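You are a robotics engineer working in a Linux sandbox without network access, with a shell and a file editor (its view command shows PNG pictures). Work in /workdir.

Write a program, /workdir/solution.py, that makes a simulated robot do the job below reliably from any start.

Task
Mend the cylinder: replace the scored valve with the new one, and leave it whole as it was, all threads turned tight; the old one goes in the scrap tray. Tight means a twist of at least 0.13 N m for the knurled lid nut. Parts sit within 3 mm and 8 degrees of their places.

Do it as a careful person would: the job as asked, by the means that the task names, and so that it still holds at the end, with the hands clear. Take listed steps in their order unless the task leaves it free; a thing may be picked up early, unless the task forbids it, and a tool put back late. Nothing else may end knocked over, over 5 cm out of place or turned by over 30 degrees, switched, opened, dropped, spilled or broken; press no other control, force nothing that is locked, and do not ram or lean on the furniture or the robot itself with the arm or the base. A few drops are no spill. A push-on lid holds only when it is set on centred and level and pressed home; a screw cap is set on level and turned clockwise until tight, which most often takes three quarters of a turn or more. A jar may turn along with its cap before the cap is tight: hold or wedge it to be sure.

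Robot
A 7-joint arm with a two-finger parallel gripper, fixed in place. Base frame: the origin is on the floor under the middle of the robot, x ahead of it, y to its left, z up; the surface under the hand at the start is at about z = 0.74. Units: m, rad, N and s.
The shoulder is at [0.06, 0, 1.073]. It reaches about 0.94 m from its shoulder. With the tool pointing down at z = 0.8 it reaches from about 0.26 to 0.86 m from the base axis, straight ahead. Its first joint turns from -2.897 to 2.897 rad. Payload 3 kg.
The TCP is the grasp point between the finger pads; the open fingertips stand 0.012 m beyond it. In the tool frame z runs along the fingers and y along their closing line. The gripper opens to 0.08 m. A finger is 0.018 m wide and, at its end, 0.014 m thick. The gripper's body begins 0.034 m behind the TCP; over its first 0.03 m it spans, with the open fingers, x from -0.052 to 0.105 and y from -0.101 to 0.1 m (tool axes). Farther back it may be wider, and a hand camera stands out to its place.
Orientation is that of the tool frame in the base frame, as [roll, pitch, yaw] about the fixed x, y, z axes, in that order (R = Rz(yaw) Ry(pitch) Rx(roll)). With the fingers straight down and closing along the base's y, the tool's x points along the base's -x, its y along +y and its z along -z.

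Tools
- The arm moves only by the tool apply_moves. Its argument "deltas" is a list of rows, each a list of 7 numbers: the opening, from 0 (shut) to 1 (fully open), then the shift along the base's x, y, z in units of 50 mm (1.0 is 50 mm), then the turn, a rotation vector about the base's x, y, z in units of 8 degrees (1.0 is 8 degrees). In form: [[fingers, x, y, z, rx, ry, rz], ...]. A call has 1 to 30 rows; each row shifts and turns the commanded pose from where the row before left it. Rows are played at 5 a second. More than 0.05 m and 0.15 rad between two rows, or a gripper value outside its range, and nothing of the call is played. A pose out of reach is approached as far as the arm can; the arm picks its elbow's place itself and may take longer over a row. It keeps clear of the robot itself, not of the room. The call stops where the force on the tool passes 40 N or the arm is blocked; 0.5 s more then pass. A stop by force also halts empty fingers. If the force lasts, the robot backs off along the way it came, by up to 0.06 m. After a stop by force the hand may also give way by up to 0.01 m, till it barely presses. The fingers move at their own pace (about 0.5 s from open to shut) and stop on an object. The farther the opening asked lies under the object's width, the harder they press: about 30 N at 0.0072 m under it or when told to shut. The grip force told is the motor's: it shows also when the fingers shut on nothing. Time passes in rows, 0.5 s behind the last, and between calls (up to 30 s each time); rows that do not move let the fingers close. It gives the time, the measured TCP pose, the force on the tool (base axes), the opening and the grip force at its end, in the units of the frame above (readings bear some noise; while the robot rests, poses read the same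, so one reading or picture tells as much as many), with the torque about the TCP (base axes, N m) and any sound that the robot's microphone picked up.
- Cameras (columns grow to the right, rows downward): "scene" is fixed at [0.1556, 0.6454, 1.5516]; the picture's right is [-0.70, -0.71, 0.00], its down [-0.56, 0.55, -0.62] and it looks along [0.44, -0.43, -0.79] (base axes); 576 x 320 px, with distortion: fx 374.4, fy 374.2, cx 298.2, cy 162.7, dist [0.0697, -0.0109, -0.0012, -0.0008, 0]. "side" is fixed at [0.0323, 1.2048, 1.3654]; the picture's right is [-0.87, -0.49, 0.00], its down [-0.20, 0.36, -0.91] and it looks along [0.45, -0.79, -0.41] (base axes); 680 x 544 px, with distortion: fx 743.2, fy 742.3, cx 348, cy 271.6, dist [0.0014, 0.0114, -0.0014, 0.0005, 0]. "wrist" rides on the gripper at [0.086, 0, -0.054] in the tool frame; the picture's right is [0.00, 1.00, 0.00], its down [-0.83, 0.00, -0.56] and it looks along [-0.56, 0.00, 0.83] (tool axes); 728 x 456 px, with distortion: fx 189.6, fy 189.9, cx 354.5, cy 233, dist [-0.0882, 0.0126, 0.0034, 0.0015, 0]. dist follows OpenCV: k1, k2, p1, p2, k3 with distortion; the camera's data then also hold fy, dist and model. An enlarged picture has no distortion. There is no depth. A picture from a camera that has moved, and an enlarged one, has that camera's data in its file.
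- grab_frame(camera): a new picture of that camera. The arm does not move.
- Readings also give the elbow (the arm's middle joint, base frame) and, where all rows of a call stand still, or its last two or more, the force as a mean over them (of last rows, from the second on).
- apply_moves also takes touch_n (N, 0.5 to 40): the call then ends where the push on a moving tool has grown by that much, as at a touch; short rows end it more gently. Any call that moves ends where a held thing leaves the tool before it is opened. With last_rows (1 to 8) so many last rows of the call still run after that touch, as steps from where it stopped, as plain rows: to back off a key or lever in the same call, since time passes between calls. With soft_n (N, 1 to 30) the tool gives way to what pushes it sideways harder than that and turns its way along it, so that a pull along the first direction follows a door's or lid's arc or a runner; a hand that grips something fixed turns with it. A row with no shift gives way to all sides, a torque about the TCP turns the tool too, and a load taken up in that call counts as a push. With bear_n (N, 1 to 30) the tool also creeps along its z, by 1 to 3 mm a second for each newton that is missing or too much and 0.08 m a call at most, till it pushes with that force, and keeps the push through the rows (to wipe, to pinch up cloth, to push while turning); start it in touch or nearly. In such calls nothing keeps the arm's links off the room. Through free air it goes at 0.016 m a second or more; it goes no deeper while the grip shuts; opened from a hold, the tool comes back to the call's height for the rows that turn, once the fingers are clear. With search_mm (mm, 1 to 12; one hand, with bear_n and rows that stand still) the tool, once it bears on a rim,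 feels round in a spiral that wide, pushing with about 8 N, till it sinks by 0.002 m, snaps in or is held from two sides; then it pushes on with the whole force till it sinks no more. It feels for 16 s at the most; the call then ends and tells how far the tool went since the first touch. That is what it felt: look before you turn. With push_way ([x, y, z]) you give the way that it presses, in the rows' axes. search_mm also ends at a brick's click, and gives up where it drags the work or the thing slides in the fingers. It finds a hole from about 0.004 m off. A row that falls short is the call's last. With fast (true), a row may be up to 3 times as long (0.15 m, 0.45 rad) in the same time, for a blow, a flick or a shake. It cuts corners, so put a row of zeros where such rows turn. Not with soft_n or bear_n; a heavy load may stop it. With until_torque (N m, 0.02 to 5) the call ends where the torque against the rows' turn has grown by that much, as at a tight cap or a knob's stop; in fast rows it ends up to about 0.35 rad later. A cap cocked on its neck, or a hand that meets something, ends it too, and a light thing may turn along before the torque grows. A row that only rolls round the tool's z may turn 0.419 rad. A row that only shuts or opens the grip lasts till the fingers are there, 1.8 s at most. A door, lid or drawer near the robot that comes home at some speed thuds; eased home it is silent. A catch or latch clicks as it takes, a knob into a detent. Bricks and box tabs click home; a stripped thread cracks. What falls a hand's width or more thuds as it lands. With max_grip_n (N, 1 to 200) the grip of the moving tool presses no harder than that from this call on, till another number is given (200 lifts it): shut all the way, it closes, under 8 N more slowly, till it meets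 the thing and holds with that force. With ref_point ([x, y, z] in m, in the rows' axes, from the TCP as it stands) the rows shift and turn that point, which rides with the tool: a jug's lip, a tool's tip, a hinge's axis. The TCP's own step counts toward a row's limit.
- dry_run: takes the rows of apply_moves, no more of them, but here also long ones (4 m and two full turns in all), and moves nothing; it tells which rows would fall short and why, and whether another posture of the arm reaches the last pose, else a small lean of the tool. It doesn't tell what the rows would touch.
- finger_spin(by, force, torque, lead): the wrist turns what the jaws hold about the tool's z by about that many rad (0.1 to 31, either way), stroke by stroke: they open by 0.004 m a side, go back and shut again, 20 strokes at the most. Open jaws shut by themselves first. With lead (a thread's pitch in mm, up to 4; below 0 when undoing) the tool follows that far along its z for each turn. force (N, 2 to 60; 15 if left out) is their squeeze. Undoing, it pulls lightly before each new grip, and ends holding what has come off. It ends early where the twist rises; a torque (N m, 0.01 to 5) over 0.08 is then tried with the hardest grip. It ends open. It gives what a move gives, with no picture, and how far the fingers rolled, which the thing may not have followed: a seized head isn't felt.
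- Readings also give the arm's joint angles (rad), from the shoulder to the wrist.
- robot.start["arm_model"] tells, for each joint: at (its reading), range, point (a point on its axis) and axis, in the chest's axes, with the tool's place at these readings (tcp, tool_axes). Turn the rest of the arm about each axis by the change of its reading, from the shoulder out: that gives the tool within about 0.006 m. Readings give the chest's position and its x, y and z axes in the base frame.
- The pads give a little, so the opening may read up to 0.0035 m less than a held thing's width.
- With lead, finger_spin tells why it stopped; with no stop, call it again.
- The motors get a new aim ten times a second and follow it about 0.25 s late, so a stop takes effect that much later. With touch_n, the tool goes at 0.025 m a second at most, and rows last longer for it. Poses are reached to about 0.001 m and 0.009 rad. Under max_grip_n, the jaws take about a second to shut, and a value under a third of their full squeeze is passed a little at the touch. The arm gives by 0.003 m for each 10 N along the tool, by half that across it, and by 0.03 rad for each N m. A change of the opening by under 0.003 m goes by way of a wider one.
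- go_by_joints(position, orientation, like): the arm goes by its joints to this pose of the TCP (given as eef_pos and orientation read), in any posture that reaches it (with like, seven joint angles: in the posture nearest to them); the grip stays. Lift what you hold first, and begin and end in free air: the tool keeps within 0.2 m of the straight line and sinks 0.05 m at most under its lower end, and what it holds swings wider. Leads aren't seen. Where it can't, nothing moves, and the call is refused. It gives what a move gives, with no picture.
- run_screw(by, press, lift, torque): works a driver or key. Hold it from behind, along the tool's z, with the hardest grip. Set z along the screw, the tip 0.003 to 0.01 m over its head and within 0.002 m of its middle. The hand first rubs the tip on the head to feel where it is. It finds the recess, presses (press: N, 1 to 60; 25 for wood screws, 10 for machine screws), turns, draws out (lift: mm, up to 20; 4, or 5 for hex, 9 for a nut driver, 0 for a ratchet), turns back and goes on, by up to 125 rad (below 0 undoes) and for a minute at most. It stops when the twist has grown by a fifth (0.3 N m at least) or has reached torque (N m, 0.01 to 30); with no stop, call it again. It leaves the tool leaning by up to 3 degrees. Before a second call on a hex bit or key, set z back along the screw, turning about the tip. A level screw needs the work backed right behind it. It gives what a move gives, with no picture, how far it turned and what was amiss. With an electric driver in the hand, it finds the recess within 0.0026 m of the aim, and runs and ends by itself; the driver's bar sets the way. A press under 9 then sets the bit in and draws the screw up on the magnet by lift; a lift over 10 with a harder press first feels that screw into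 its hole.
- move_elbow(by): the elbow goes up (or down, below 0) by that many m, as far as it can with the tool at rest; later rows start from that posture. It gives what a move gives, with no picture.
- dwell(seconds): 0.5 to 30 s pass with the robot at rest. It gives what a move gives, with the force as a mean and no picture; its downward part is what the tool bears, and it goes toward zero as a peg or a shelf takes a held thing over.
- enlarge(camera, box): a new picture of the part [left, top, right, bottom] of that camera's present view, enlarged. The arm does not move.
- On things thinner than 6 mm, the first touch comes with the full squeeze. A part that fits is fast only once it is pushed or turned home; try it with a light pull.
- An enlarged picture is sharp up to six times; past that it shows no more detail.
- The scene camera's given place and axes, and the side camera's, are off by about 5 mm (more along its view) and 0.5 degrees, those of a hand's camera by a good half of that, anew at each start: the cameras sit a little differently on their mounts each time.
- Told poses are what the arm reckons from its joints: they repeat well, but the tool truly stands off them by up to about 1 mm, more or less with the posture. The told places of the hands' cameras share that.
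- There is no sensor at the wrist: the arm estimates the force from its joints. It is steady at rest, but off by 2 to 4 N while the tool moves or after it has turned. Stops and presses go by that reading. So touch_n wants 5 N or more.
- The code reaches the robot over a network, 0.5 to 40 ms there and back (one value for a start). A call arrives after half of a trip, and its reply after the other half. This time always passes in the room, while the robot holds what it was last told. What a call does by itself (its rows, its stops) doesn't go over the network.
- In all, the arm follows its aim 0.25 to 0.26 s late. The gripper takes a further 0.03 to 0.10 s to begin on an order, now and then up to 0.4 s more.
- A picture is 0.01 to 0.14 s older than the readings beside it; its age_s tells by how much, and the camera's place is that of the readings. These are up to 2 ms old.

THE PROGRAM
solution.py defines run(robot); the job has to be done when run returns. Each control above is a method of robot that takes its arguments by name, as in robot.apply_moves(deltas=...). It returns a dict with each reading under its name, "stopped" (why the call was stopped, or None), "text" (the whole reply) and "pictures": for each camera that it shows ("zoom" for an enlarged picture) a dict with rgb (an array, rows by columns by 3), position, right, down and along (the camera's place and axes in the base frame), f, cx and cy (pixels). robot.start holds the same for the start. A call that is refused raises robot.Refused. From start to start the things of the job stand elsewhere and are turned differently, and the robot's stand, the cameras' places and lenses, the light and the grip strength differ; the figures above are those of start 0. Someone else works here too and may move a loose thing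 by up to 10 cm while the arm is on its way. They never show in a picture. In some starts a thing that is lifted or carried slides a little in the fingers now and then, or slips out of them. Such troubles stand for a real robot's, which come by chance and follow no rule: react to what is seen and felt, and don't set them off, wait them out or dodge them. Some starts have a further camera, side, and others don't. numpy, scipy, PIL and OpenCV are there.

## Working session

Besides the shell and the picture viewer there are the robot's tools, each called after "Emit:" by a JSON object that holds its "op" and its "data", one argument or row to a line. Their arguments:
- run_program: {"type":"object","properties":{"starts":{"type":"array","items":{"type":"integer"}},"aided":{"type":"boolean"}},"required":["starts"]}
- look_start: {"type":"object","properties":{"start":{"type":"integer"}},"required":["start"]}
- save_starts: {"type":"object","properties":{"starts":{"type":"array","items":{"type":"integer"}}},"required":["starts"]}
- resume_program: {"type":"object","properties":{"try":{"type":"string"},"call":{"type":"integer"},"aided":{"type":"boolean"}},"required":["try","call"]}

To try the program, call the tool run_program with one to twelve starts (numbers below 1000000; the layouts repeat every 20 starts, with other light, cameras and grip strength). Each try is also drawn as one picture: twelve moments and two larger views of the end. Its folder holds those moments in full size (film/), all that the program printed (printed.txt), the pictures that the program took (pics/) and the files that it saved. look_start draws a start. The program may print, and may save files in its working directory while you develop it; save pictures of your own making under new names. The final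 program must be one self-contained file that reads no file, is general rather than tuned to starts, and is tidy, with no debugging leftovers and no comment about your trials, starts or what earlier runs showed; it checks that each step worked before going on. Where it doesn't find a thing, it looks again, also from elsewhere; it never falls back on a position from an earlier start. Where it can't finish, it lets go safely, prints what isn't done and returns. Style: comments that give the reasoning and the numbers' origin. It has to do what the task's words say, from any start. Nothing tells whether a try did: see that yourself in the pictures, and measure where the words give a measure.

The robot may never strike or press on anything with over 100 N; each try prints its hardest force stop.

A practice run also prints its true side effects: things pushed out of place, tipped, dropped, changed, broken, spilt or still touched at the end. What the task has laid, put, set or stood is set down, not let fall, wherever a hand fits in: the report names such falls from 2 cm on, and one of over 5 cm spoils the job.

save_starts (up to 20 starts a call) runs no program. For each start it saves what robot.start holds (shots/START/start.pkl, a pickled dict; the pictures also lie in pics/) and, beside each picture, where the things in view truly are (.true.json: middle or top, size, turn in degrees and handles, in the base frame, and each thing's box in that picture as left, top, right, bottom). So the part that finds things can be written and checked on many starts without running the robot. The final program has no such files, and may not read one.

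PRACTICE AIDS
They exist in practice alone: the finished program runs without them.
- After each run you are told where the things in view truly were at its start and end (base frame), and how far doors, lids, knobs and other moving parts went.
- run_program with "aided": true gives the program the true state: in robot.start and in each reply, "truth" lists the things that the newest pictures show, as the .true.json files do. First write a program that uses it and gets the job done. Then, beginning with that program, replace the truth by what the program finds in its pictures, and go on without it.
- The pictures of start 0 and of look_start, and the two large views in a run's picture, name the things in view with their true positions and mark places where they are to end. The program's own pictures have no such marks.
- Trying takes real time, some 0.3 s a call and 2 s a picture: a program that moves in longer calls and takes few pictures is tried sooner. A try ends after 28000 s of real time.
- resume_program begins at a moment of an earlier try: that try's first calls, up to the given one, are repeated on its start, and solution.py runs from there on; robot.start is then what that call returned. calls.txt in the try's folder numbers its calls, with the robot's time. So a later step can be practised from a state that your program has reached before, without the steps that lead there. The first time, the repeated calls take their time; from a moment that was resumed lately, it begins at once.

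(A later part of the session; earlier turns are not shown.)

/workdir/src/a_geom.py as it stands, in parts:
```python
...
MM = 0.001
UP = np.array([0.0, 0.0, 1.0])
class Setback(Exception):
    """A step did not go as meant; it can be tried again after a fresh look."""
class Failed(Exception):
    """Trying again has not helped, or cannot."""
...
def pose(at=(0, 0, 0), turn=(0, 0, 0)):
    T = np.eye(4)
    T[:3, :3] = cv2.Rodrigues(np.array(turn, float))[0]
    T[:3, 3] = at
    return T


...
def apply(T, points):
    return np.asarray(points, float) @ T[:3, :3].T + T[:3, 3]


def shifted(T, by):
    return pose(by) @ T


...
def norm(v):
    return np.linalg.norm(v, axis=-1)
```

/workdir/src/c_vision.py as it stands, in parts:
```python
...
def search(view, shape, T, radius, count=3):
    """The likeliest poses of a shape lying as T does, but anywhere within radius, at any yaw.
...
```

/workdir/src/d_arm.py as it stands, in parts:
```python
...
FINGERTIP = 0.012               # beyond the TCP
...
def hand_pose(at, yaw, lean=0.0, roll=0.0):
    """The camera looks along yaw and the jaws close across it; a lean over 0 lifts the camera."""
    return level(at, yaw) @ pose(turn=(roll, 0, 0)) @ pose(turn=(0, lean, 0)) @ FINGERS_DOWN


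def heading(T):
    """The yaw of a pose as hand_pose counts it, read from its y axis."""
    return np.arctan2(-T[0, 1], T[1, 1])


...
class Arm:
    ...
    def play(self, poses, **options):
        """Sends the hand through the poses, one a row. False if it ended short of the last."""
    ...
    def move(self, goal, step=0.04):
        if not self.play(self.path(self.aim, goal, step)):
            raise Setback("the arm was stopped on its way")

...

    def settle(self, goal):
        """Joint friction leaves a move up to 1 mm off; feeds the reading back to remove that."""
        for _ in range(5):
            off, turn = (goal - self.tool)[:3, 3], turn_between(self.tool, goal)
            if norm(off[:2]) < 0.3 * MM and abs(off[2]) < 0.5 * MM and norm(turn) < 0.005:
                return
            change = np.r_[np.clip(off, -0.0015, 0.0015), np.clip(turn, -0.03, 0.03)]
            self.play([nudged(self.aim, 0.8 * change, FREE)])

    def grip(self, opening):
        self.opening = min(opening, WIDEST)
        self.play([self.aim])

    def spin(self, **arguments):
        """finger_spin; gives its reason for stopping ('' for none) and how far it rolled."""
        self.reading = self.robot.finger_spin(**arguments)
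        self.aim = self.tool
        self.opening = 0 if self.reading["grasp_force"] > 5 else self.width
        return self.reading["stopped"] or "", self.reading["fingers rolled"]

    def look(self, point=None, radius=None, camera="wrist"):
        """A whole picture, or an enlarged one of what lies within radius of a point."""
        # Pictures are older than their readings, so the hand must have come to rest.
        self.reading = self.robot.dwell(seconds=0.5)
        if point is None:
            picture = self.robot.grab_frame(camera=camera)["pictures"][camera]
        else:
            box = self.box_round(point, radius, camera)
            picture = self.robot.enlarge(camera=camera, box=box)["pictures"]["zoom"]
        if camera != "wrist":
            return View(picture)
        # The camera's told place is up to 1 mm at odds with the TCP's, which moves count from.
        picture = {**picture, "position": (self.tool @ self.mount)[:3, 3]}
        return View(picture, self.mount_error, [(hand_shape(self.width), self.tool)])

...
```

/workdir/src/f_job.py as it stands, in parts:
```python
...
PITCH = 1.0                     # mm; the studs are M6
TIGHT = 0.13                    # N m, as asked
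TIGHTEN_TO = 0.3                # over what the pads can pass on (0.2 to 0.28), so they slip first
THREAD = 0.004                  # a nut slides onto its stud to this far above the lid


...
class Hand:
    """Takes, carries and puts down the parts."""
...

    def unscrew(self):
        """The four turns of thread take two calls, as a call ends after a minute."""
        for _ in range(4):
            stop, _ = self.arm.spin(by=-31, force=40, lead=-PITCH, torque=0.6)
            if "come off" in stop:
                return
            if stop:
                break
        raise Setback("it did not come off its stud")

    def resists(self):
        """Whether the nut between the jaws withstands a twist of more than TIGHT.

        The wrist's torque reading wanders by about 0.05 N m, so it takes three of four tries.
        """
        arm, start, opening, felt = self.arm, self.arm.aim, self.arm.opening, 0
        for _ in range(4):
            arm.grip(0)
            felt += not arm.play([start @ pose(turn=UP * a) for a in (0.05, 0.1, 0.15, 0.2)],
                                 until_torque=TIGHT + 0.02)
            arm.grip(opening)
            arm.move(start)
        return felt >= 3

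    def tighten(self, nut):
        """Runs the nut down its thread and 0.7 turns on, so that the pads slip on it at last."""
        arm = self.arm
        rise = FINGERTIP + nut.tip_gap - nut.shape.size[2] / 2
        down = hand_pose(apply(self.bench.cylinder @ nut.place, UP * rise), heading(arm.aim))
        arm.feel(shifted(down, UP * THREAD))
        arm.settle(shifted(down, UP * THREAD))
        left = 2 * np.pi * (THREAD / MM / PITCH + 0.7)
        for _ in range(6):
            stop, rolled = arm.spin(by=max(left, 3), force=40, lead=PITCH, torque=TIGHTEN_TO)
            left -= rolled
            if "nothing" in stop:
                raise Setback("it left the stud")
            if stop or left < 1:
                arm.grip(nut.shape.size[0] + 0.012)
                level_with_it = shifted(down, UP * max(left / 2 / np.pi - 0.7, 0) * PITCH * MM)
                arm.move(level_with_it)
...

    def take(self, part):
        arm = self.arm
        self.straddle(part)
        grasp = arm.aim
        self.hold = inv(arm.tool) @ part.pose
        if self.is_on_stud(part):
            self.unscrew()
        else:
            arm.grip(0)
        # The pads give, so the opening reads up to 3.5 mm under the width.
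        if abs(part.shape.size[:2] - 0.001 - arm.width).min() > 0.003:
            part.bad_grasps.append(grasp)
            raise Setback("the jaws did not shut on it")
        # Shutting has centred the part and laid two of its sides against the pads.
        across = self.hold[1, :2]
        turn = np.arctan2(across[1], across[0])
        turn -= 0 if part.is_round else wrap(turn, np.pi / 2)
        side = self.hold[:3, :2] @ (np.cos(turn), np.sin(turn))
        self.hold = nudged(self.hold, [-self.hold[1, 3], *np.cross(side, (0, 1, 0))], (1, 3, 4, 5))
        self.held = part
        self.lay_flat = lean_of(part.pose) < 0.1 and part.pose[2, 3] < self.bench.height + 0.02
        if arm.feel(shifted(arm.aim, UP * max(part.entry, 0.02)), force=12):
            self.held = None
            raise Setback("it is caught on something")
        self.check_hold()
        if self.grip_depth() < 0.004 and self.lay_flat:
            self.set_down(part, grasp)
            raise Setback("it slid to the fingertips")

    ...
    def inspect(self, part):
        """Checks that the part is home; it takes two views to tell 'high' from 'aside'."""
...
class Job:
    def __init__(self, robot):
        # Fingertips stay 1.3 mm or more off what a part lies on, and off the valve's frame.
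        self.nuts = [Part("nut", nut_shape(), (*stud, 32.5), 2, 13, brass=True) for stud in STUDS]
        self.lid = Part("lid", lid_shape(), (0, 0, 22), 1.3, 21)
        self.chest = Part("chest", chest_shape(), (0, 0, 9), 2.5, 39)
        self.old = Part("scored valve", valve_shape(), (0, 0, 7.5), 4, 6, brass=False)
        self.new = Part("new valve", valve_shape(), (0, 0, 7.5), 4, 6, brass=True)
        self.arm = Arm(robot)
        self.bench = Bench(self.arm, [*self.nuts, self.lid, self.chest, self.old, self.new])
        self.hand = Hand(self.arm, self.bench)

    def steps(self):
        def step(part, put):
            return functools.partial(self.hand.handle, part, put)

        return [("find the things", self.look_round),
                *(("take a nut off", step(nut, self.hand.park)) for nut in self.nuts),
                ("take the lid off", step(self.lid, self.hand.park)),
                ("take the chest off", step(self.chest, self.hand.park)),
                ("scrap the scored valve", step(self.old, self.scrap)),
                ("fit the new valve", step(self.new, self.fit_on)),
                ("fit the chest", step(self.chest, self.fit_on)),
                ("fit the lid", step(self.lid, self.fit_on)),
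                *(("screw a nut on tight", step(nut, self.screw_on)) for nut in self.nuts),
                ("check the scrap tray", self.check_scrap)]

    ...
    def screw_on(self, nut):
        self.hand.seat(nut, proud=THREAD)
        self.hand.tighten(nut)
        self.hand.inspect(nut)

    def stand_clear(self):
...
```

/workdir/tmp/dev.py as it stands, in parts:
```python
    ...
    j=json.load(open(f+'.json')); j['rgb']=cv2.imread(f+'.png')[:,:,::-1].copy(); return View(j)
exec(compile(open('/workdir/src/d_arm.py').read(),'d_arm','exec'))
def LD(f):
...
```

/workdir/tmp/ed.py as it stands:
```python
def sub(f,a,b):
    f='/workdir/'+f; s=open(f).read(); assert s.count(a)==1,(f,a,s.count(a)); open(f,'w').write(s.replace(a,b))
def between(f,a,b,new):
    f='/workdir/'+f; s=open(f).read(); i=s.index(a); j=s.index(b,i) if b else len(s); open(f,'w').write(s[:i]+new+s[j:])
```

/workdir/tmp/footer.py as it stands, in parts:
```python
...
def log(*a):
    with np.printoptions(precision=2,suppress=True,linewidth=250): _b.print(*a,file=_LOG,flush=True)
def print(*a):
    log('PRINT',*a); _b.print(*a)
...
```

```bash
cd /workdir && cat > tmp/t.py <<'E'
import glob,numpy as np,collections
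np.set_printoptions(precision=2,suppress=True,linewidth=200)
S=collections.defaultdict(list)
for f in sorted(glob.glob('runs/015_*/log.txt')):
    Q=collections.defaultdict(list); g=0
    for l in open(f):
        if l.startswith('@S'): S[int(l.split()[1])].append(eval(l[5:]))
        if l.startswith('@Q'): a=l.split(); Q[a[1],a[3],a[2]].append(int(a[4])); g=max(g,float(a[5]))
    print(f[9:16],g,' '.join('%s%s%s:%d'%(k[0],'oC'[int(k[1])],k[2][1:],sum(v)) for k,v in Q.items()))
for k,v in S.items():
    v=np.array(v); print(k,np.sqrt((v[:,:,0]**2).mean(0)),v[:,:,1].mean(0))
E
python tmp/t.py; grep 'TRUE knurled' runs/015_start6/log.txt | awk '{print $8}' | tr '\n' ' ';  grep 'TRUE knurled' runs/015_start8/log.txt | awk '{print $8}' | tr '\n' ' '
```

```text
start0/ 30.7 Ao.05:5 Ao.1:2 Ao.15:1 AC.13:6 AC.18:5 AC.23:2 AC.28:1 AC.35:0 Bo.05:5 Bo.1:2 Bo.15:1 BC.13:6 BC.18:5 BC.23:2 BC.28:3 BC.35:1
start1/ 38.6 Ao.05:2 Ao.1:3 Ao.15:1 AC.13:6 AC.18:6 AC.23:5 AC.28:3 AC.35:1 Bo.05:4 Bo.1:1 Bo.15:0 BC.13:6 BC.18:6 BC.23:6 BC.28:5 BC.35:1
start18 31.7 Ao.05:5 Ao.1:3 Ao.15:2 AC.13:6 AC.18:6 AC.23:6 AC.28:2 AC.35:0 Bo.05:4 Bo.1:1 Bo.15:1 BC.13:6 BC.18:4 BC.23:4 BC.28:2 BC.35:2
start5/ 27.5 Ao.05:4 Ao.1:2 Ao.15:0 AC.13:6 AC.18:4 AC.23:4 AC.28:1 AC.35:1 Bo.05:6 Bo.1:1 Bo.15:1 BC.13:6 BC.18:6 BC.23:5 BC.28:3 BC.35:0
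start6/ 25.5 Ao.05:1 Ao.1:0 Ao.15:1 AC.13:5 AC.18:4 AC.23:0 AC.28:2 AC.35:0 Bo.05:0 Bo.1:1 Bo.15:1 BC.13:4 BC.18:2 BC.23:1 BC.28:2 BC.35:0
start8/ 43.7 Ao.05:1 Ao.1:1 Ao.15:0 AC.13:6 AC.18:6 AC.23:5 AC.28:2 AC.35:0 Bo.05:1 Bo.1:2 Bo.15:0 BC.13:6 BC.18:6 BC.23:5 BC.28:2 BC.35:1
start9/ 27.6 Ao.05:3 Ao.1:1 Ao.15:0 AC.13:4 AC.18:1 AC.23:2 AC.28:0 AC.35:0 Bo.05:2 Bo.1:0 Bo.15:0 BC.13:4 BC.18:1 BC.23:3 BC.28:0 BC.35:0
0 [1.03 0.51 0.51 0.6  0.5  0.52 0.53] [3.64 3.79 4.31 4.57 4.52 4.74 4.6 ]
1 [1.1  0.54 0.42 0.58 0.51 0.52 0.47] [3.93 3.9  3.81 3.83 3.88 3.83 3.81]
2 [1.18 0.7  0.56 0.53 0.5  0.53 0.47] [3.88 3.71 3.74 3.74 3.74 3.71 3.71]
3 [1.3  0.86 0.69 0.54 0.44 0.45 0.45] [3.76 3.64 4.12 3.86 4.05 4.   4.21]
-135.0 -135.0 -153.0 -154.0 -155.0 -156.0 -157.0 -158.0 -159.0 -160.0 -161.0 -162.0 -163.0 -136.0 -164.0 -90.0 -90.0 -115.0 -114.0 -115.0 -116.0 -111.0 -110.0 -105.0 -112.0 -113.0 -111.0 -110.0 -109.0 -107.0 -108.0 -110.0 -107.0 -105.0 -110.0 -112.0 -110.0 -108.0 -110.0 -111.0 -111.0 -107.0 -106.0 -112.0 -113.0 -112.0 -111.0 -110.0 -90.0 -111.0 -107.0 -106.0 -108.0 -107.0 -112.0 -113.0 -112.0 -110.0 -109.0 -110.0 -107.0 -106.0 -105.0 -112.0 -110.0 -109.0 -110.0 -111.0 -106.0 -107.0 -111.0 -112.0 -113.0 
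```

```bash
cd /workdir && cat > tmp/t.py <<'E'
import re,sys
for s in (8,1,6,0):
    o=[];on=0
    for l in open('runs/015_start%d/log.txt'%s):
        if '>spin' in l: on=1
        if not on: continue
        if l.startswith('#'):
            w=float(re.search(r' w (\S+)',l)[1]); o.append('SPIN' if 'spin' in l else ('T' if w<.02 else 't')+('!' if 'stopped' in l else '') if 'until' in l else ('c' if w<.02 else 'o') if 'grip' in l.split()[1] else 'b')
        if 'TRUE knurled' in l: o[-1]+='(%s)'%l.split()[6][:-2]
    print(s,' '.join(o[:150]).replace('o t o b','.').replace('o t! o b','.'))
E
python tmp/t.py
```

```text
8 SPIN(0.8) o b b b b b b . . . c T!(0.8) o b c T! o b c T(0.8) o b c T o b c T o b . . . c(0.8) T!(0.8) o(0.8) b c T!(0.8) o b c T(0.8) o b c T! o b c T(0.8) o b . . . c T!(0.8) o(0.8) b c T!(0.8) o b c T!(0.8) o b c(0.8) T(0.8) o b c T o b . . . c T!(0.8) o b c T!(0.8) o b c T!(0.8) o b c T(0.8) o b c T! o b . . . c T!(0.8)
1 SPIN(0.8) o b b b b b b . . . c T!(0.8) o b c T!(0.8) o b c T!(0.8) o b c T! o b c T! o b . . . c T!(0.8) o b c T!(0.8) o b c T!(0.8) o b c T!(0.8) o b c T(0.8) o b . . . c T! o b c T!(0.8) o b c T!(0.8) o b c T(0.8) o b c T(0.8) o b . . . c T!(0.8) o b c T! o b c T!(0.8) o b c T!(0.8) o b c T(0.8) o b . . . c T!(0.8)
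6 SPIN(0.8) o b b b b b b . . . c T! o b c T o b c T(0.8) o b c T o b c T o b . . . c T! o b c T(0.8) o b c T o b c T o b c T(0.8) o b . . . c T! o b c T! o b c T o b c T! o b c T(0.8) o b . . . c T! o b c T o b c T o b c T! o b c T(0.8) o b . . . c T!
0 SPIN(0.8) o b b b b b b . . . c T! o b c T! o b c(0.8) T o b c T! o b c T(0.8) o b . . . c T!(0.8) o b c(0.8) T!(0.8) o b c T(0.8) o b c T o b c T! o b . . . c(0.8) T!(0.8) o b c T! o b c T(0.8) o b c T o b c T(0.8) o b . . . c T!(0.8) o b c T!(0.8) o b c T!(0.8) o b c T!(0.8) o b c T(0.8) o b . . . c T!
```

```bash
cd /workdir && sed -i 's/l.split()\[6\]/l.split()[7]/; s/o\[:150\]/o[:190]/' tmp/t.py; python tmp/t.py | sed 's/ o b//g; s/c T/T/g'; grep -h '>spin' runs/015_*/log.txt | cut -c150-300
```

```text
8 SPIN(-115) b b b b b . . . T!(-114) T! T(-115) T T . . . c(-116) T!(-111) o(-110) b T!(-105) T(-112) T! T(-113) . . . T!(-111) o(-110) b T!(-109) T!(-107) c(-108) T(-110) T . . . T!(-107) T!(-105) T!(-110) T(-112) T! . . . T!(-110) T! T!(-108) T!(-110) T(-111) . . . c(-111) T!(-107) T!(-106) T!
1 SPIN(-116) b b b b b . . . T!(-114) T!(-113) T!(-111) T! T! . . . T!(-108) T!(-105) T!(-112) T!(-106) T(-112) . . . T! T!(-109) T!(-108) T(-110) T(-111) . . . T!(-107) T! T!(-111) T!(-110) T(-113) . . . T!(-111) T!(-110) T!(-108) T! T(-111) . . . T!(-107) T!(-105) c(-104) T!(-103)
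6 SPIN(-153) b b b b b . . . T! T T(-154) T T . . . T! T(-155) T T T(-156) . . . T! T! T T! T(-157) . . . T! T T T! T(-158) . . . T! T! T T T . . . T! T(-159) T
0 SPIN(-111) b b b b b . . . T! T! c(-111) T T! T(-112) . . . T!(-109) c(-90) T!(-107) T(-108) T T! . . . c(-109) T!(-108) T! T(-109) T T(-110) . . . T!(-108) T!(-107) T!(-106) T!(-107) T(-108) . . . T! T o(-109) b T T(-110) T . . . T!(-109) T!(-107) T(-108)
.847 ['fingers rolled: 3.002', 'strokes: 2']
1.92 ['fingers rolled: 3.002', 'strokes: 2']
4 ['fingers rolled: 3.002', 'strokes: 2']
76 ['fingers rolled: 3.002', 'strokes: 2']
1.576 ['fingers rolled: 3.002', 'strokes: 2']
 ['fingers rolled: 3.002', 'strokes: 2']
773 ['fingers rolled: 3.002', 'strokes: 2']
```

```bash
cd /workdir && cat > tmp/t.py <<'E'
exec(open('tmp/ed.py').read())
f='src/f_job.py'
between('src/d_arm.py','    def settle(','    def grip(','''    def settle(self, goal):
        """Joint friction leaves a move about 1 mm off; feeding the reading back halves that."""
        for gain in (0.8, 0.6, 0.4, 0.4):
            off = (goal - self.tool)[:3, 3]
            if norm(off[:2]) < 0.35 * MM and abs(off[2]) < 0.5 * MM:
                return
            self.play([shifted(self.aim, gain * np.clip(off, -0.002, 0.002))])

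''')
between('src/d_arm.py','    def spin(','    def look(','''    def spin(self, turns, lead=0.0):
        """Turns a nut with the hardest grip; gives the reason if that ended early, else ''."""
        left, stop = 2 * np.pi * turns, None
        while abs(left) > 0.3 and not stop:         # a call ends after a minute
            # The pads slip at 0.15 to 0.28 N m, by the grip's strength, so 0.6 sets no limit.
            self.reading = self.robot.finger_spin(by=float(np.clip(left, -31, 31)), force=40,
                                                  torque=0.6, lead=lead)
            stop, rolled = self.reading["stopped"], self.reading["fingers rolled"]
            left = left - rolled if abs(rolled) > 0.1 else 0
        self.aim = self.tool
        self.opening = 0 if self.reading["grasp_force"] > 5 else self.width
        return stop or ""

''')
between(f,'    def unscrew(','    def take(','''    def unscrew(self):
        if "come off" not in self.arm.spin(-3 * TURNS, lead=-PITCH):
            raise Setback("it did not come off its stud")

    def resists(self):
        """Whether the nut between the jaws withstands a twist of more than TIGHT.

        The wrist's torque reading wanders by about 0.05 N m, so it takes three of four tries.
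        """
        arm, start, opening, felt = self.arm, self.arm.aim, self.arm.opening, 0
        for _ in range(4):
            arm.grip(0)
            felt += not arm.play([start @ pose(turn=UP * a) for a in (0.05, 0.1, 0.15, 0.2)],
                                 until_torque=TIGHT + 0.01)
            arm.grip(opening)
            arm.move(start)
        return felt >= 3

    def tighten(self, nut):
        """Runs the nut down until the pads slip on it; gives whether it was felt to be tight."""
        arm = self.arm
        rise = FINGERTIP + nut.tip_gap - nut.shape.size[2] / 2
        down = hand_pose(apply(self.bench.cylinder @ nut.place, UP * rise), heading(arm.aim))

        def centre(goal):
            arm.grip(nut.shape.size[0] + 0.012)
            arm.move(goal)
            arm.settle(goal)

        centre(shifted(down, UP * THREAD))
        if "nothing" in arm.spin(TURNS + 0.5, lead=PITCH):
            raise Setback("it left the stud")
        for _ in range(3):
            centre(down)
            tight = self.resists()
            # A stop by torque turns the nut back a few degrees, so whole strokes come last.
            arm.spin(1)
            if tight:
                break
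        return tight

''')
sub(f,'''TIGHTEN_TO = 0.3                # over what the pads can pass on (0.2 to 0.28), so they slip first
THREAD = 0.004                  # a nut slides onto its stud to this far above the lid
''','''TURNS = 4                       # from where a nut catches its thread to where it meets the lid
THREAD = TURNS * PITCH * MM
''')
sub(f,'''        self.hand.tighten(nut)
        self.hand.inspect(nut)
''','''        tight = self.hand.tighten(nut)
        self.hand.inspect(nut)
        self.tight_nuts += tight

    def check_nuts(self):
        if self.tight_nuts < len(self.nuts):
            raise Failed("a nut is down on the lid but was not felt to take the whole twist")
''')
sub(f,'''                ("check the scrap tray", self.check_scrap)]''','''                ("check the scrap tray", self.check_scrap),
                ("make sure that both nuts are tight", self.check_nuts)]''')
sub(f,'''        self.hand = Hand(self.arm, self.bench)
''','''        self.hand = Hand(self.arm, self.bench)
        self.tight_nuts = 0
''')
E
python tmp/t.py; grep -h -o "stopped[^']*" runs/01[0-3]*/log.txt | sed 's/[0-9.]\+/N/g' | cut -c1-110 | sort | uniq -c | sort -rn; grep -h "lead" runs/00*/log.txt | grep -o "'lead': [-0-9.]*" | sort | uniq -c
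```

```text
    174 stopped in row N: the force on the tool changed by as much as was asked; the commanded pose now lies on the r
    158 stopped in row N: the force on the tool changed by as much as was asked; the commanded pose now lies on the ro
    138 stopped in row N: the torque grew by the amount asked; the commanded pose is now the measured one
     63 stopped: it has come off its thread and is still held
     16 stopped
     15 stopped: the twist at the wrist rose to the torque asked for
     14 stopped: it turns too hard, or the strokes slip, at about N N m
      4 stopped: the grip shut on nothing
      4 stopped in row N: the held thing left the tool; the commanded pose is now the measured one
      2 stopped: the force on the tool passed its limit at N N (the readings are from after the stop); the commanded 
     24 'lead': -1.0
     22 'lead': 1.0
```

```bash
cd /workdir && wc -l src/*.py && cat tmp/build.sh && cat tmp/footer.py && cat src/d_arm.py
```

```text
   83 src/a_geom.py
   94 src/b_shapes.py
   79 src/b_zparts.py
  312 src/c_vision.py
  183 src/d_arm.py
  289 src/e_bench.py
  494 src/f_job.py
 1534 total
#!/bin/sh
cd /workdir; cat src/*.py "$@" > solution.py; python -m py_compile solution.py; python -m pyflakes solution.py 2>/dev/null | head; wc -l solution.py

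# ======== development logging only
import pickle as _pk, builtins as _b, traceback as _tb, sys as _sys
import warnings; warnings.filterwarnings('ignore',message='Gimbal')
_LOG=open('log.txt','w')
def log(*a):
    with np.printoptions(precision=2,suppress=True,linewidth=250): _b.print(*a,file=_LOG,flush=True)
def print(*a):
    log('PRINT',*a); _b.print(*a)
def P6(T): return '%s %s'%(np.round(T[:3,3]*1e3,1),np.round(Rotation.from_matrix(T[:3,:3]).as_euler('xyz',degrees=True),1))
np.set_printoptions(suppress=True)
CAP=1700
class _Cap(BaseException): pass
class _Proxy:
    def __init__(s,r): s._r=r; s.start=r.start; s.Refused=r.Refused; s.n=0; s.seen=set(); s.last=r.start; s.truth=r.start.get('truth',[])
    def __getattr__(s,name):
        def f(**kw):
            if s.last['t']>CAP: raise _Cap()
            r=getattr(s._r,name)(**kw); s.n+=1
            st='>'.join(x.name for x in _tb.extract_stack()[:-1] if x.filename.endswith('solution.py') and x.name not in('run','play','<lambda>','w','handle','<genexpr>'))
            if 'eef_pos' in r:
                s.last=r
                skip=('t:','eef_pos','orientation','wrist_force','ft_torque','grip_width','grasp_force','joint','elbow','chest','mean force')
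                ex=[l[:110] for l in r['text'].split('\n') if not l.startswith(skip)]
                o={k:v for k,v in kw.items() if k not in('deltas','seconds')}
                log('#%d'%s.n,st,o or '','t',r['t'],np.array(r['eef_pos'])*1e3,r['orientation'],'F',r['wrist_force'],'Tz',r['ft_torque'][2],'w',r['grip_width'],r['grasp_force'],'q7',r['joint angles'][6],ex or '')
            elif name=='dry_run': log('#%d'%s.n,st,r['text'][:150])
            if r.get('pictures'):
                pic=dict(list(r['pictures'].values())[0]); pic['png']=cv2.imencode('.png',pic.pop('rgb'))[1]
                _pk.dump(dict(tag=st,pic=pic,truth=r.get('truth'),read={k:v for k,v in s.last.items() if k not in('pictures','truth')},E=getattr(getattr(_Proxy,'arm',None),'mount_error',np.eye(4)) if kw.get('camera')=='wrist' else np.eye(4)),open('v%03d.pkl'%s.n,'wb'))
                log('#%d'%s.n,'PIC',st)
            if 'truth' in r:
                s.truth=r['truth']; now=set()
                for t in r['truth']:
                    if 'centre' in t and 'yaw' in t:
                        k=(t['name'],*t['centre'],t['yaw'],t['tilt']); now.add(k)
                        if k not in s.seen: log('      TRUE',*k)
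                s.seen=now
            return r
        return f
_run=run
_init=Arm.__init__
def _i(self,robot): _Proxy.arm=self; _init(self,robot)
Arm.__init__=_i
def run(robot):
    try: _run(_Proxy(robot))
    except _Cap: print('CAP')

_ENV=globals()
def _trace(cls,name,show):
    f=getattr(cls,name)
    def w(self,*a,**k):
        loc={}
        def prof(frame,ev,arg):
            if ev=='call' and frame.f_code is f.__code__: loc['f']=frame; _sys.setprofile(None)
        _sys.setprofile(prof)
        ret=None
        try: ret=f(self,*a,**k); return ret
        finally:
            _sys.setprofile(None)
            try: log('@'+name,*eval('['+show+']',{**_ENV,'ret':ret,**dict(loc['f'].f_locals)}))
            except Exception as e: log('@'+name,'?',repr(e))
    setattr(cls,name,w)
_trace(Bench,'measure_cylinder','P6(C),P6(arm.mount_error),share,felt,[round(float(support(v,WHOLE,C)),2) for v in views]')
_trace(Bench,'cylinder_in','P6(T),round(share,2)')
_trace(Bench,'spot_tray','shape.size[0],P6(T),round(share,2),seen')
_trace(Bench,'survey','foot is not None and P6(foot),(self.room>.07).sum()')
_trace(Bench,'recognise','part.name,np.round(near[:3,3]*1e3),ret[0] and (round(float(ret[0]),2),round(float(best)),P6(ret[1]))')
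_trace(Hand,'choose_grasp','part.name,round(_,2),P6(hand@FINGERS_DOWN),opening')
_trace(Hand,'check_hold','part.name,round(share,2),P6(self.hold@FINGERS_DOWN),round(free[1]-slid[1],2)')
_trace(Hand,'seat','part.name,offset,P6(inv(bench.cylinder@part.place)@part.pose)')
class _M: inspect=is_home
_trace(_M,'inspect','part.name,round(share,2),P6(off),round(free[1]-upright[1],2)'); is_home=_M.inspect
_trace(Hand,'resists','felt')


# ---------------------------------------------------------------- the arm

SHOULDER = np.array([0.06, 0.0, 1.073])
FINGERTIP = 0.012               # beyond the TCP
PAD = 0.009                     # half a finger's width
WIDEST = 0.08
FINGERS_DOWN = pose(turn=(0, np.pi, 0))


def hand_pose(at, yaw, lean=0.0, roll=0.0):
    """The camera looks along yaw and the jaws close across it; a lean over 0 lifts the camera."""
    return level(at, yaw) @ pose(turn=(roll, 0, 0)) @ pose(turn=(0, lean, 0)) @ FINGERS_DOWN


def heading(T):
    """The yaw of a pose as hand_pose counts it, read from its y axis."""
    return np.arctan2(-T[0, 1], T[1, 1])


def bearing(point):
    return np.arctan2(point[1] - SHOULDER[1], point[0] - SHOULDER[0])


def wrist_turn(T):
    """About how far joint 7 is from the middle of its range; its ends are at 2.86 rad."""
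    return wrap(heading(T) - bearing(T[:3, 3]) - np.pi / 4)


def wrist_point(T):
    """By the arm's model: 0.207 m behind the TCP, then 0.088 m toward the shoulder."""
    flange = T[:3, 3] - 0.207 * T[:3, 2]
    inward = np.cross(np.cross(T[:3, 2], SHOULDER - flange), T[:3, 2])
    return flange + 0.088 * inward / norm(inward)


def hand_shape(width):
    """What hides things from the wrist camera: pads, fingers and body, in the tool's frame."""
    shape, half = Shape(), width / 2 / MM
    for side in (-1, 1):
        shape.solid((-10.5, side * (half + 0.7), -10), (10.5, side * (half + 16), 12.3))
        shape.solid((-12, side * (half + 7), -34), (12, side * (half + 28), -6))
    return shape.solid((-25, -106, -110), (25, 106, -30))


@functools.cache
def hand_skin(width):
    """Points on all of the hand, with some mm to spare; measured in pictures of it."""
    shape = hand_shape(width).solid((-56, -20, -90), (-25, 20, -43))    # box opposite the camera
    shape.solid((74, -25, -95), (117, 25, -50))                         # camera
    return shape.solid((-70, -70, -260), (70, 70, -110)).skin(3 * MM)   # flange and its handle


def rows_between(poses, opening):
    return np.array([[opening / WIDEST, *(B - A)[:3, 3] / 0.05, *turn_between(A, B) / np.radians(8)]
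                     for A, B in itertools.pairwise(poses)]).tolist()


class Arm:
    def __init__(self, robot):
        self.robot = robot
        self.reading = robot.start
        self.aim = self.tool            # the commanded pose, from which rows count
        self.opening = WIDEST
        self.lenses = robot.start["pictures"]
        self.mount = inv(self.tool) @ View(self.lenses["wrist"]).told
        self.mount_error = np.eye(4)

    @property
    def tool(self):
        turn = Rotation.from_euler("xyz", self.reading["orientation"])
        return pose(self.reading["eef_pos"], turn.as_rotvec())

    @property
    def width(self):
        return self.reading["grip_width"]

    def play(self, poses, **options):
        """Sends the hand through the poses, one a row. False if it ended short of the last."""
        for first in range(0, len(poses), 30):
            batch = [self.aim, *poses[first:first + 30]]
            rows = rows_between(batch, self.opening)
            self.reading = self.robot.apply_moves(deltas=rows, **options)
            self.aim = batch[-1]
            if self.reading["stopped"] or "out of reach" in self.reading["text"]:
                self.aim = self.tool
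                if "left the tool" in self.reading["text"]:
                    raise Setback("it slipped out of the fingers")
                return False
        return True

    def path(self, start, goal, step):
        """A straight line; the hand turns the way round that joint 7 allows."""
        swing = wrap(bearing(goal[:3, 3]) - bearing(start[:3, 3]))
        joint = -np.pi / 4 - self.reading["joint angles"][6]
        yaw = swing + wrap(joint + wrist_turn(goal) - wrist_turn(start)) - joint
        lean = turn_between(start, level((0, 0, 0), -yaw) @ goal)
        shift = (goal - start)[:3, 3]
        count = int(max(norm(shift) / step, (abs(yaw) + norm(lean)) / 0.14)) + 1
        poses = []
        for s in np.arange(1, count + 1) / count:
            T = level((0, 0, 0), s * yaw) @ pose(turn=s * lean) @ start
            T[:3, 3] = start[:3, 3] + s * shift
            poses.append(T)
        return poses

    def reaches(self, stops):
        """Whether the arm could go through these poses from where it is."""
        poses = [self.aim]
        for stop in stops:
            leg = self.path(poses[-1], stop, 0.1)
            poses += [*leg[:-1:len(leg) // 8 + 1], stop]
        return "fall short" not in self.robot.dry_run(deltas=rows_between(poses, WIDEST))["text"]

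    def move(self, goal, step=0.04):
        if not self.play(self.path(self.aim, goal, step)):
            raise Setback("the arm was stopped on its way")

    def feel(self, goal, force=6):
        """Moves slowly to goal; True if something was touched on the way."""
        return not self.play(self.path(self.aim, goal, 0.002), touch_n=force)

    def feel_round(self):
        """Bears lightly and feels round; True once the held part is in a recess or on a pin."""
        self.play([self.aim] * 2, bear_n=4, search_mm=3)
        self.aim = self.tool
        return "held from two sides" in self.reading["text"]

    def settle(self, goal):
        """Joint friction leaves a move about 1 mm off; feeding the reading back halves that."""
        for gain in (0.8, 0.6, 0.4, 0.4):
            off = (goal - self.tool)[:3, 3]
            if norm(off[:2]) < 0.35 * MM and abs(off[2]) < 0.5 * MM:
                return
            self.play([shifted(self.aim, gain * np.clip(off, -0.002, 0.002))])

    def grip(self, opening):
        self.opening = min(opening, WIDEST)
        self.play([self.aim])

    def spin(self, turns, lead=0.0):
        """Turns a nut with the hardest grip; gives the reason if that ended early, else ''."""
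        left, stop = 2 * np.pi * turns, None
        while abs(left) > 0.3 and not stop:         # a call ends after a minute
            # The pads slip at 0.15 to 0.28 N m, by the grip's strength, so 0.6 sets no limit.
            self.reading = self.robot.finger_spin(by=float(np.clip(left, -31, 31)), force=40,
                                                  torque=0.6, lead=lead)
            stop, rolled = self.reading["stopped"], self.reading["fingers rolled"]
            left = left - rolled if abs(rolled) > 0.1 else 0
        self.aim = self.tool
        self.opening = 0 if self.reading["grasp_force"] > 5 else self.width
        return stop or ""

    def look(self, point=None, radius=None, camera="wrist"):
        """A whole picture, or an enlarged one of what lies within radius of a point."""
        # Pictures are older than their readings, so the hand must have come to rest.
        self.reading = self.robot.dwell(seconds=0.5)
        if point is None:
            picture = self.robot.grab_frame(camera=camera)["pictures"][camera]
        else:
            box = self.box_round(point, radius, camera)
            picture = self.robot.enlarge(camera=camera, box=box)["pictures"]["zoom"]
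        if camera != "wrist":
            return View(picture)
        # The camera's told place is up to 1 mm at odds with the TCP's, which moves count from.
        picture = {**picture, "position": (self.tool @ self.mount)[:3, 3]}
        return View(picture, self.mount_error, [(hand_shape(self.width), self.tool)])

    def box_round(self, point, radius, camera):
        """The part of the raw picture to enlarge; more than six times shows nothing more."""
        lens = self.lenses[camera]
        eye = self.tool @ self.mount @ self.mount_error if camera == "wrist" else View(lens).told
        p = apply(inv(eye), point)
        depth = max(p[2], 0.02)
        xy = p[:2] / depth
        r2 = min(xy @ xy, 4)
        k1, k2 = lens.get("dist", (0, 0))[:2]
        middle = [lens["cx"], lens["cy"]] + lens["f"] * xy * (1 + k1 * r2 + k2 * r2 ** 2)
        whole = np.array(lens["rgb"].shape[1::-1])
        half = whole / 2 * np.clip(2 * lens["f"] * radius / depth / whole[1], 1 / 6, 1)
        middle = np.clip(middle, half, whole - half)
        return np.r_[middle - half, middle + half].round().astype(int).tolist()
```

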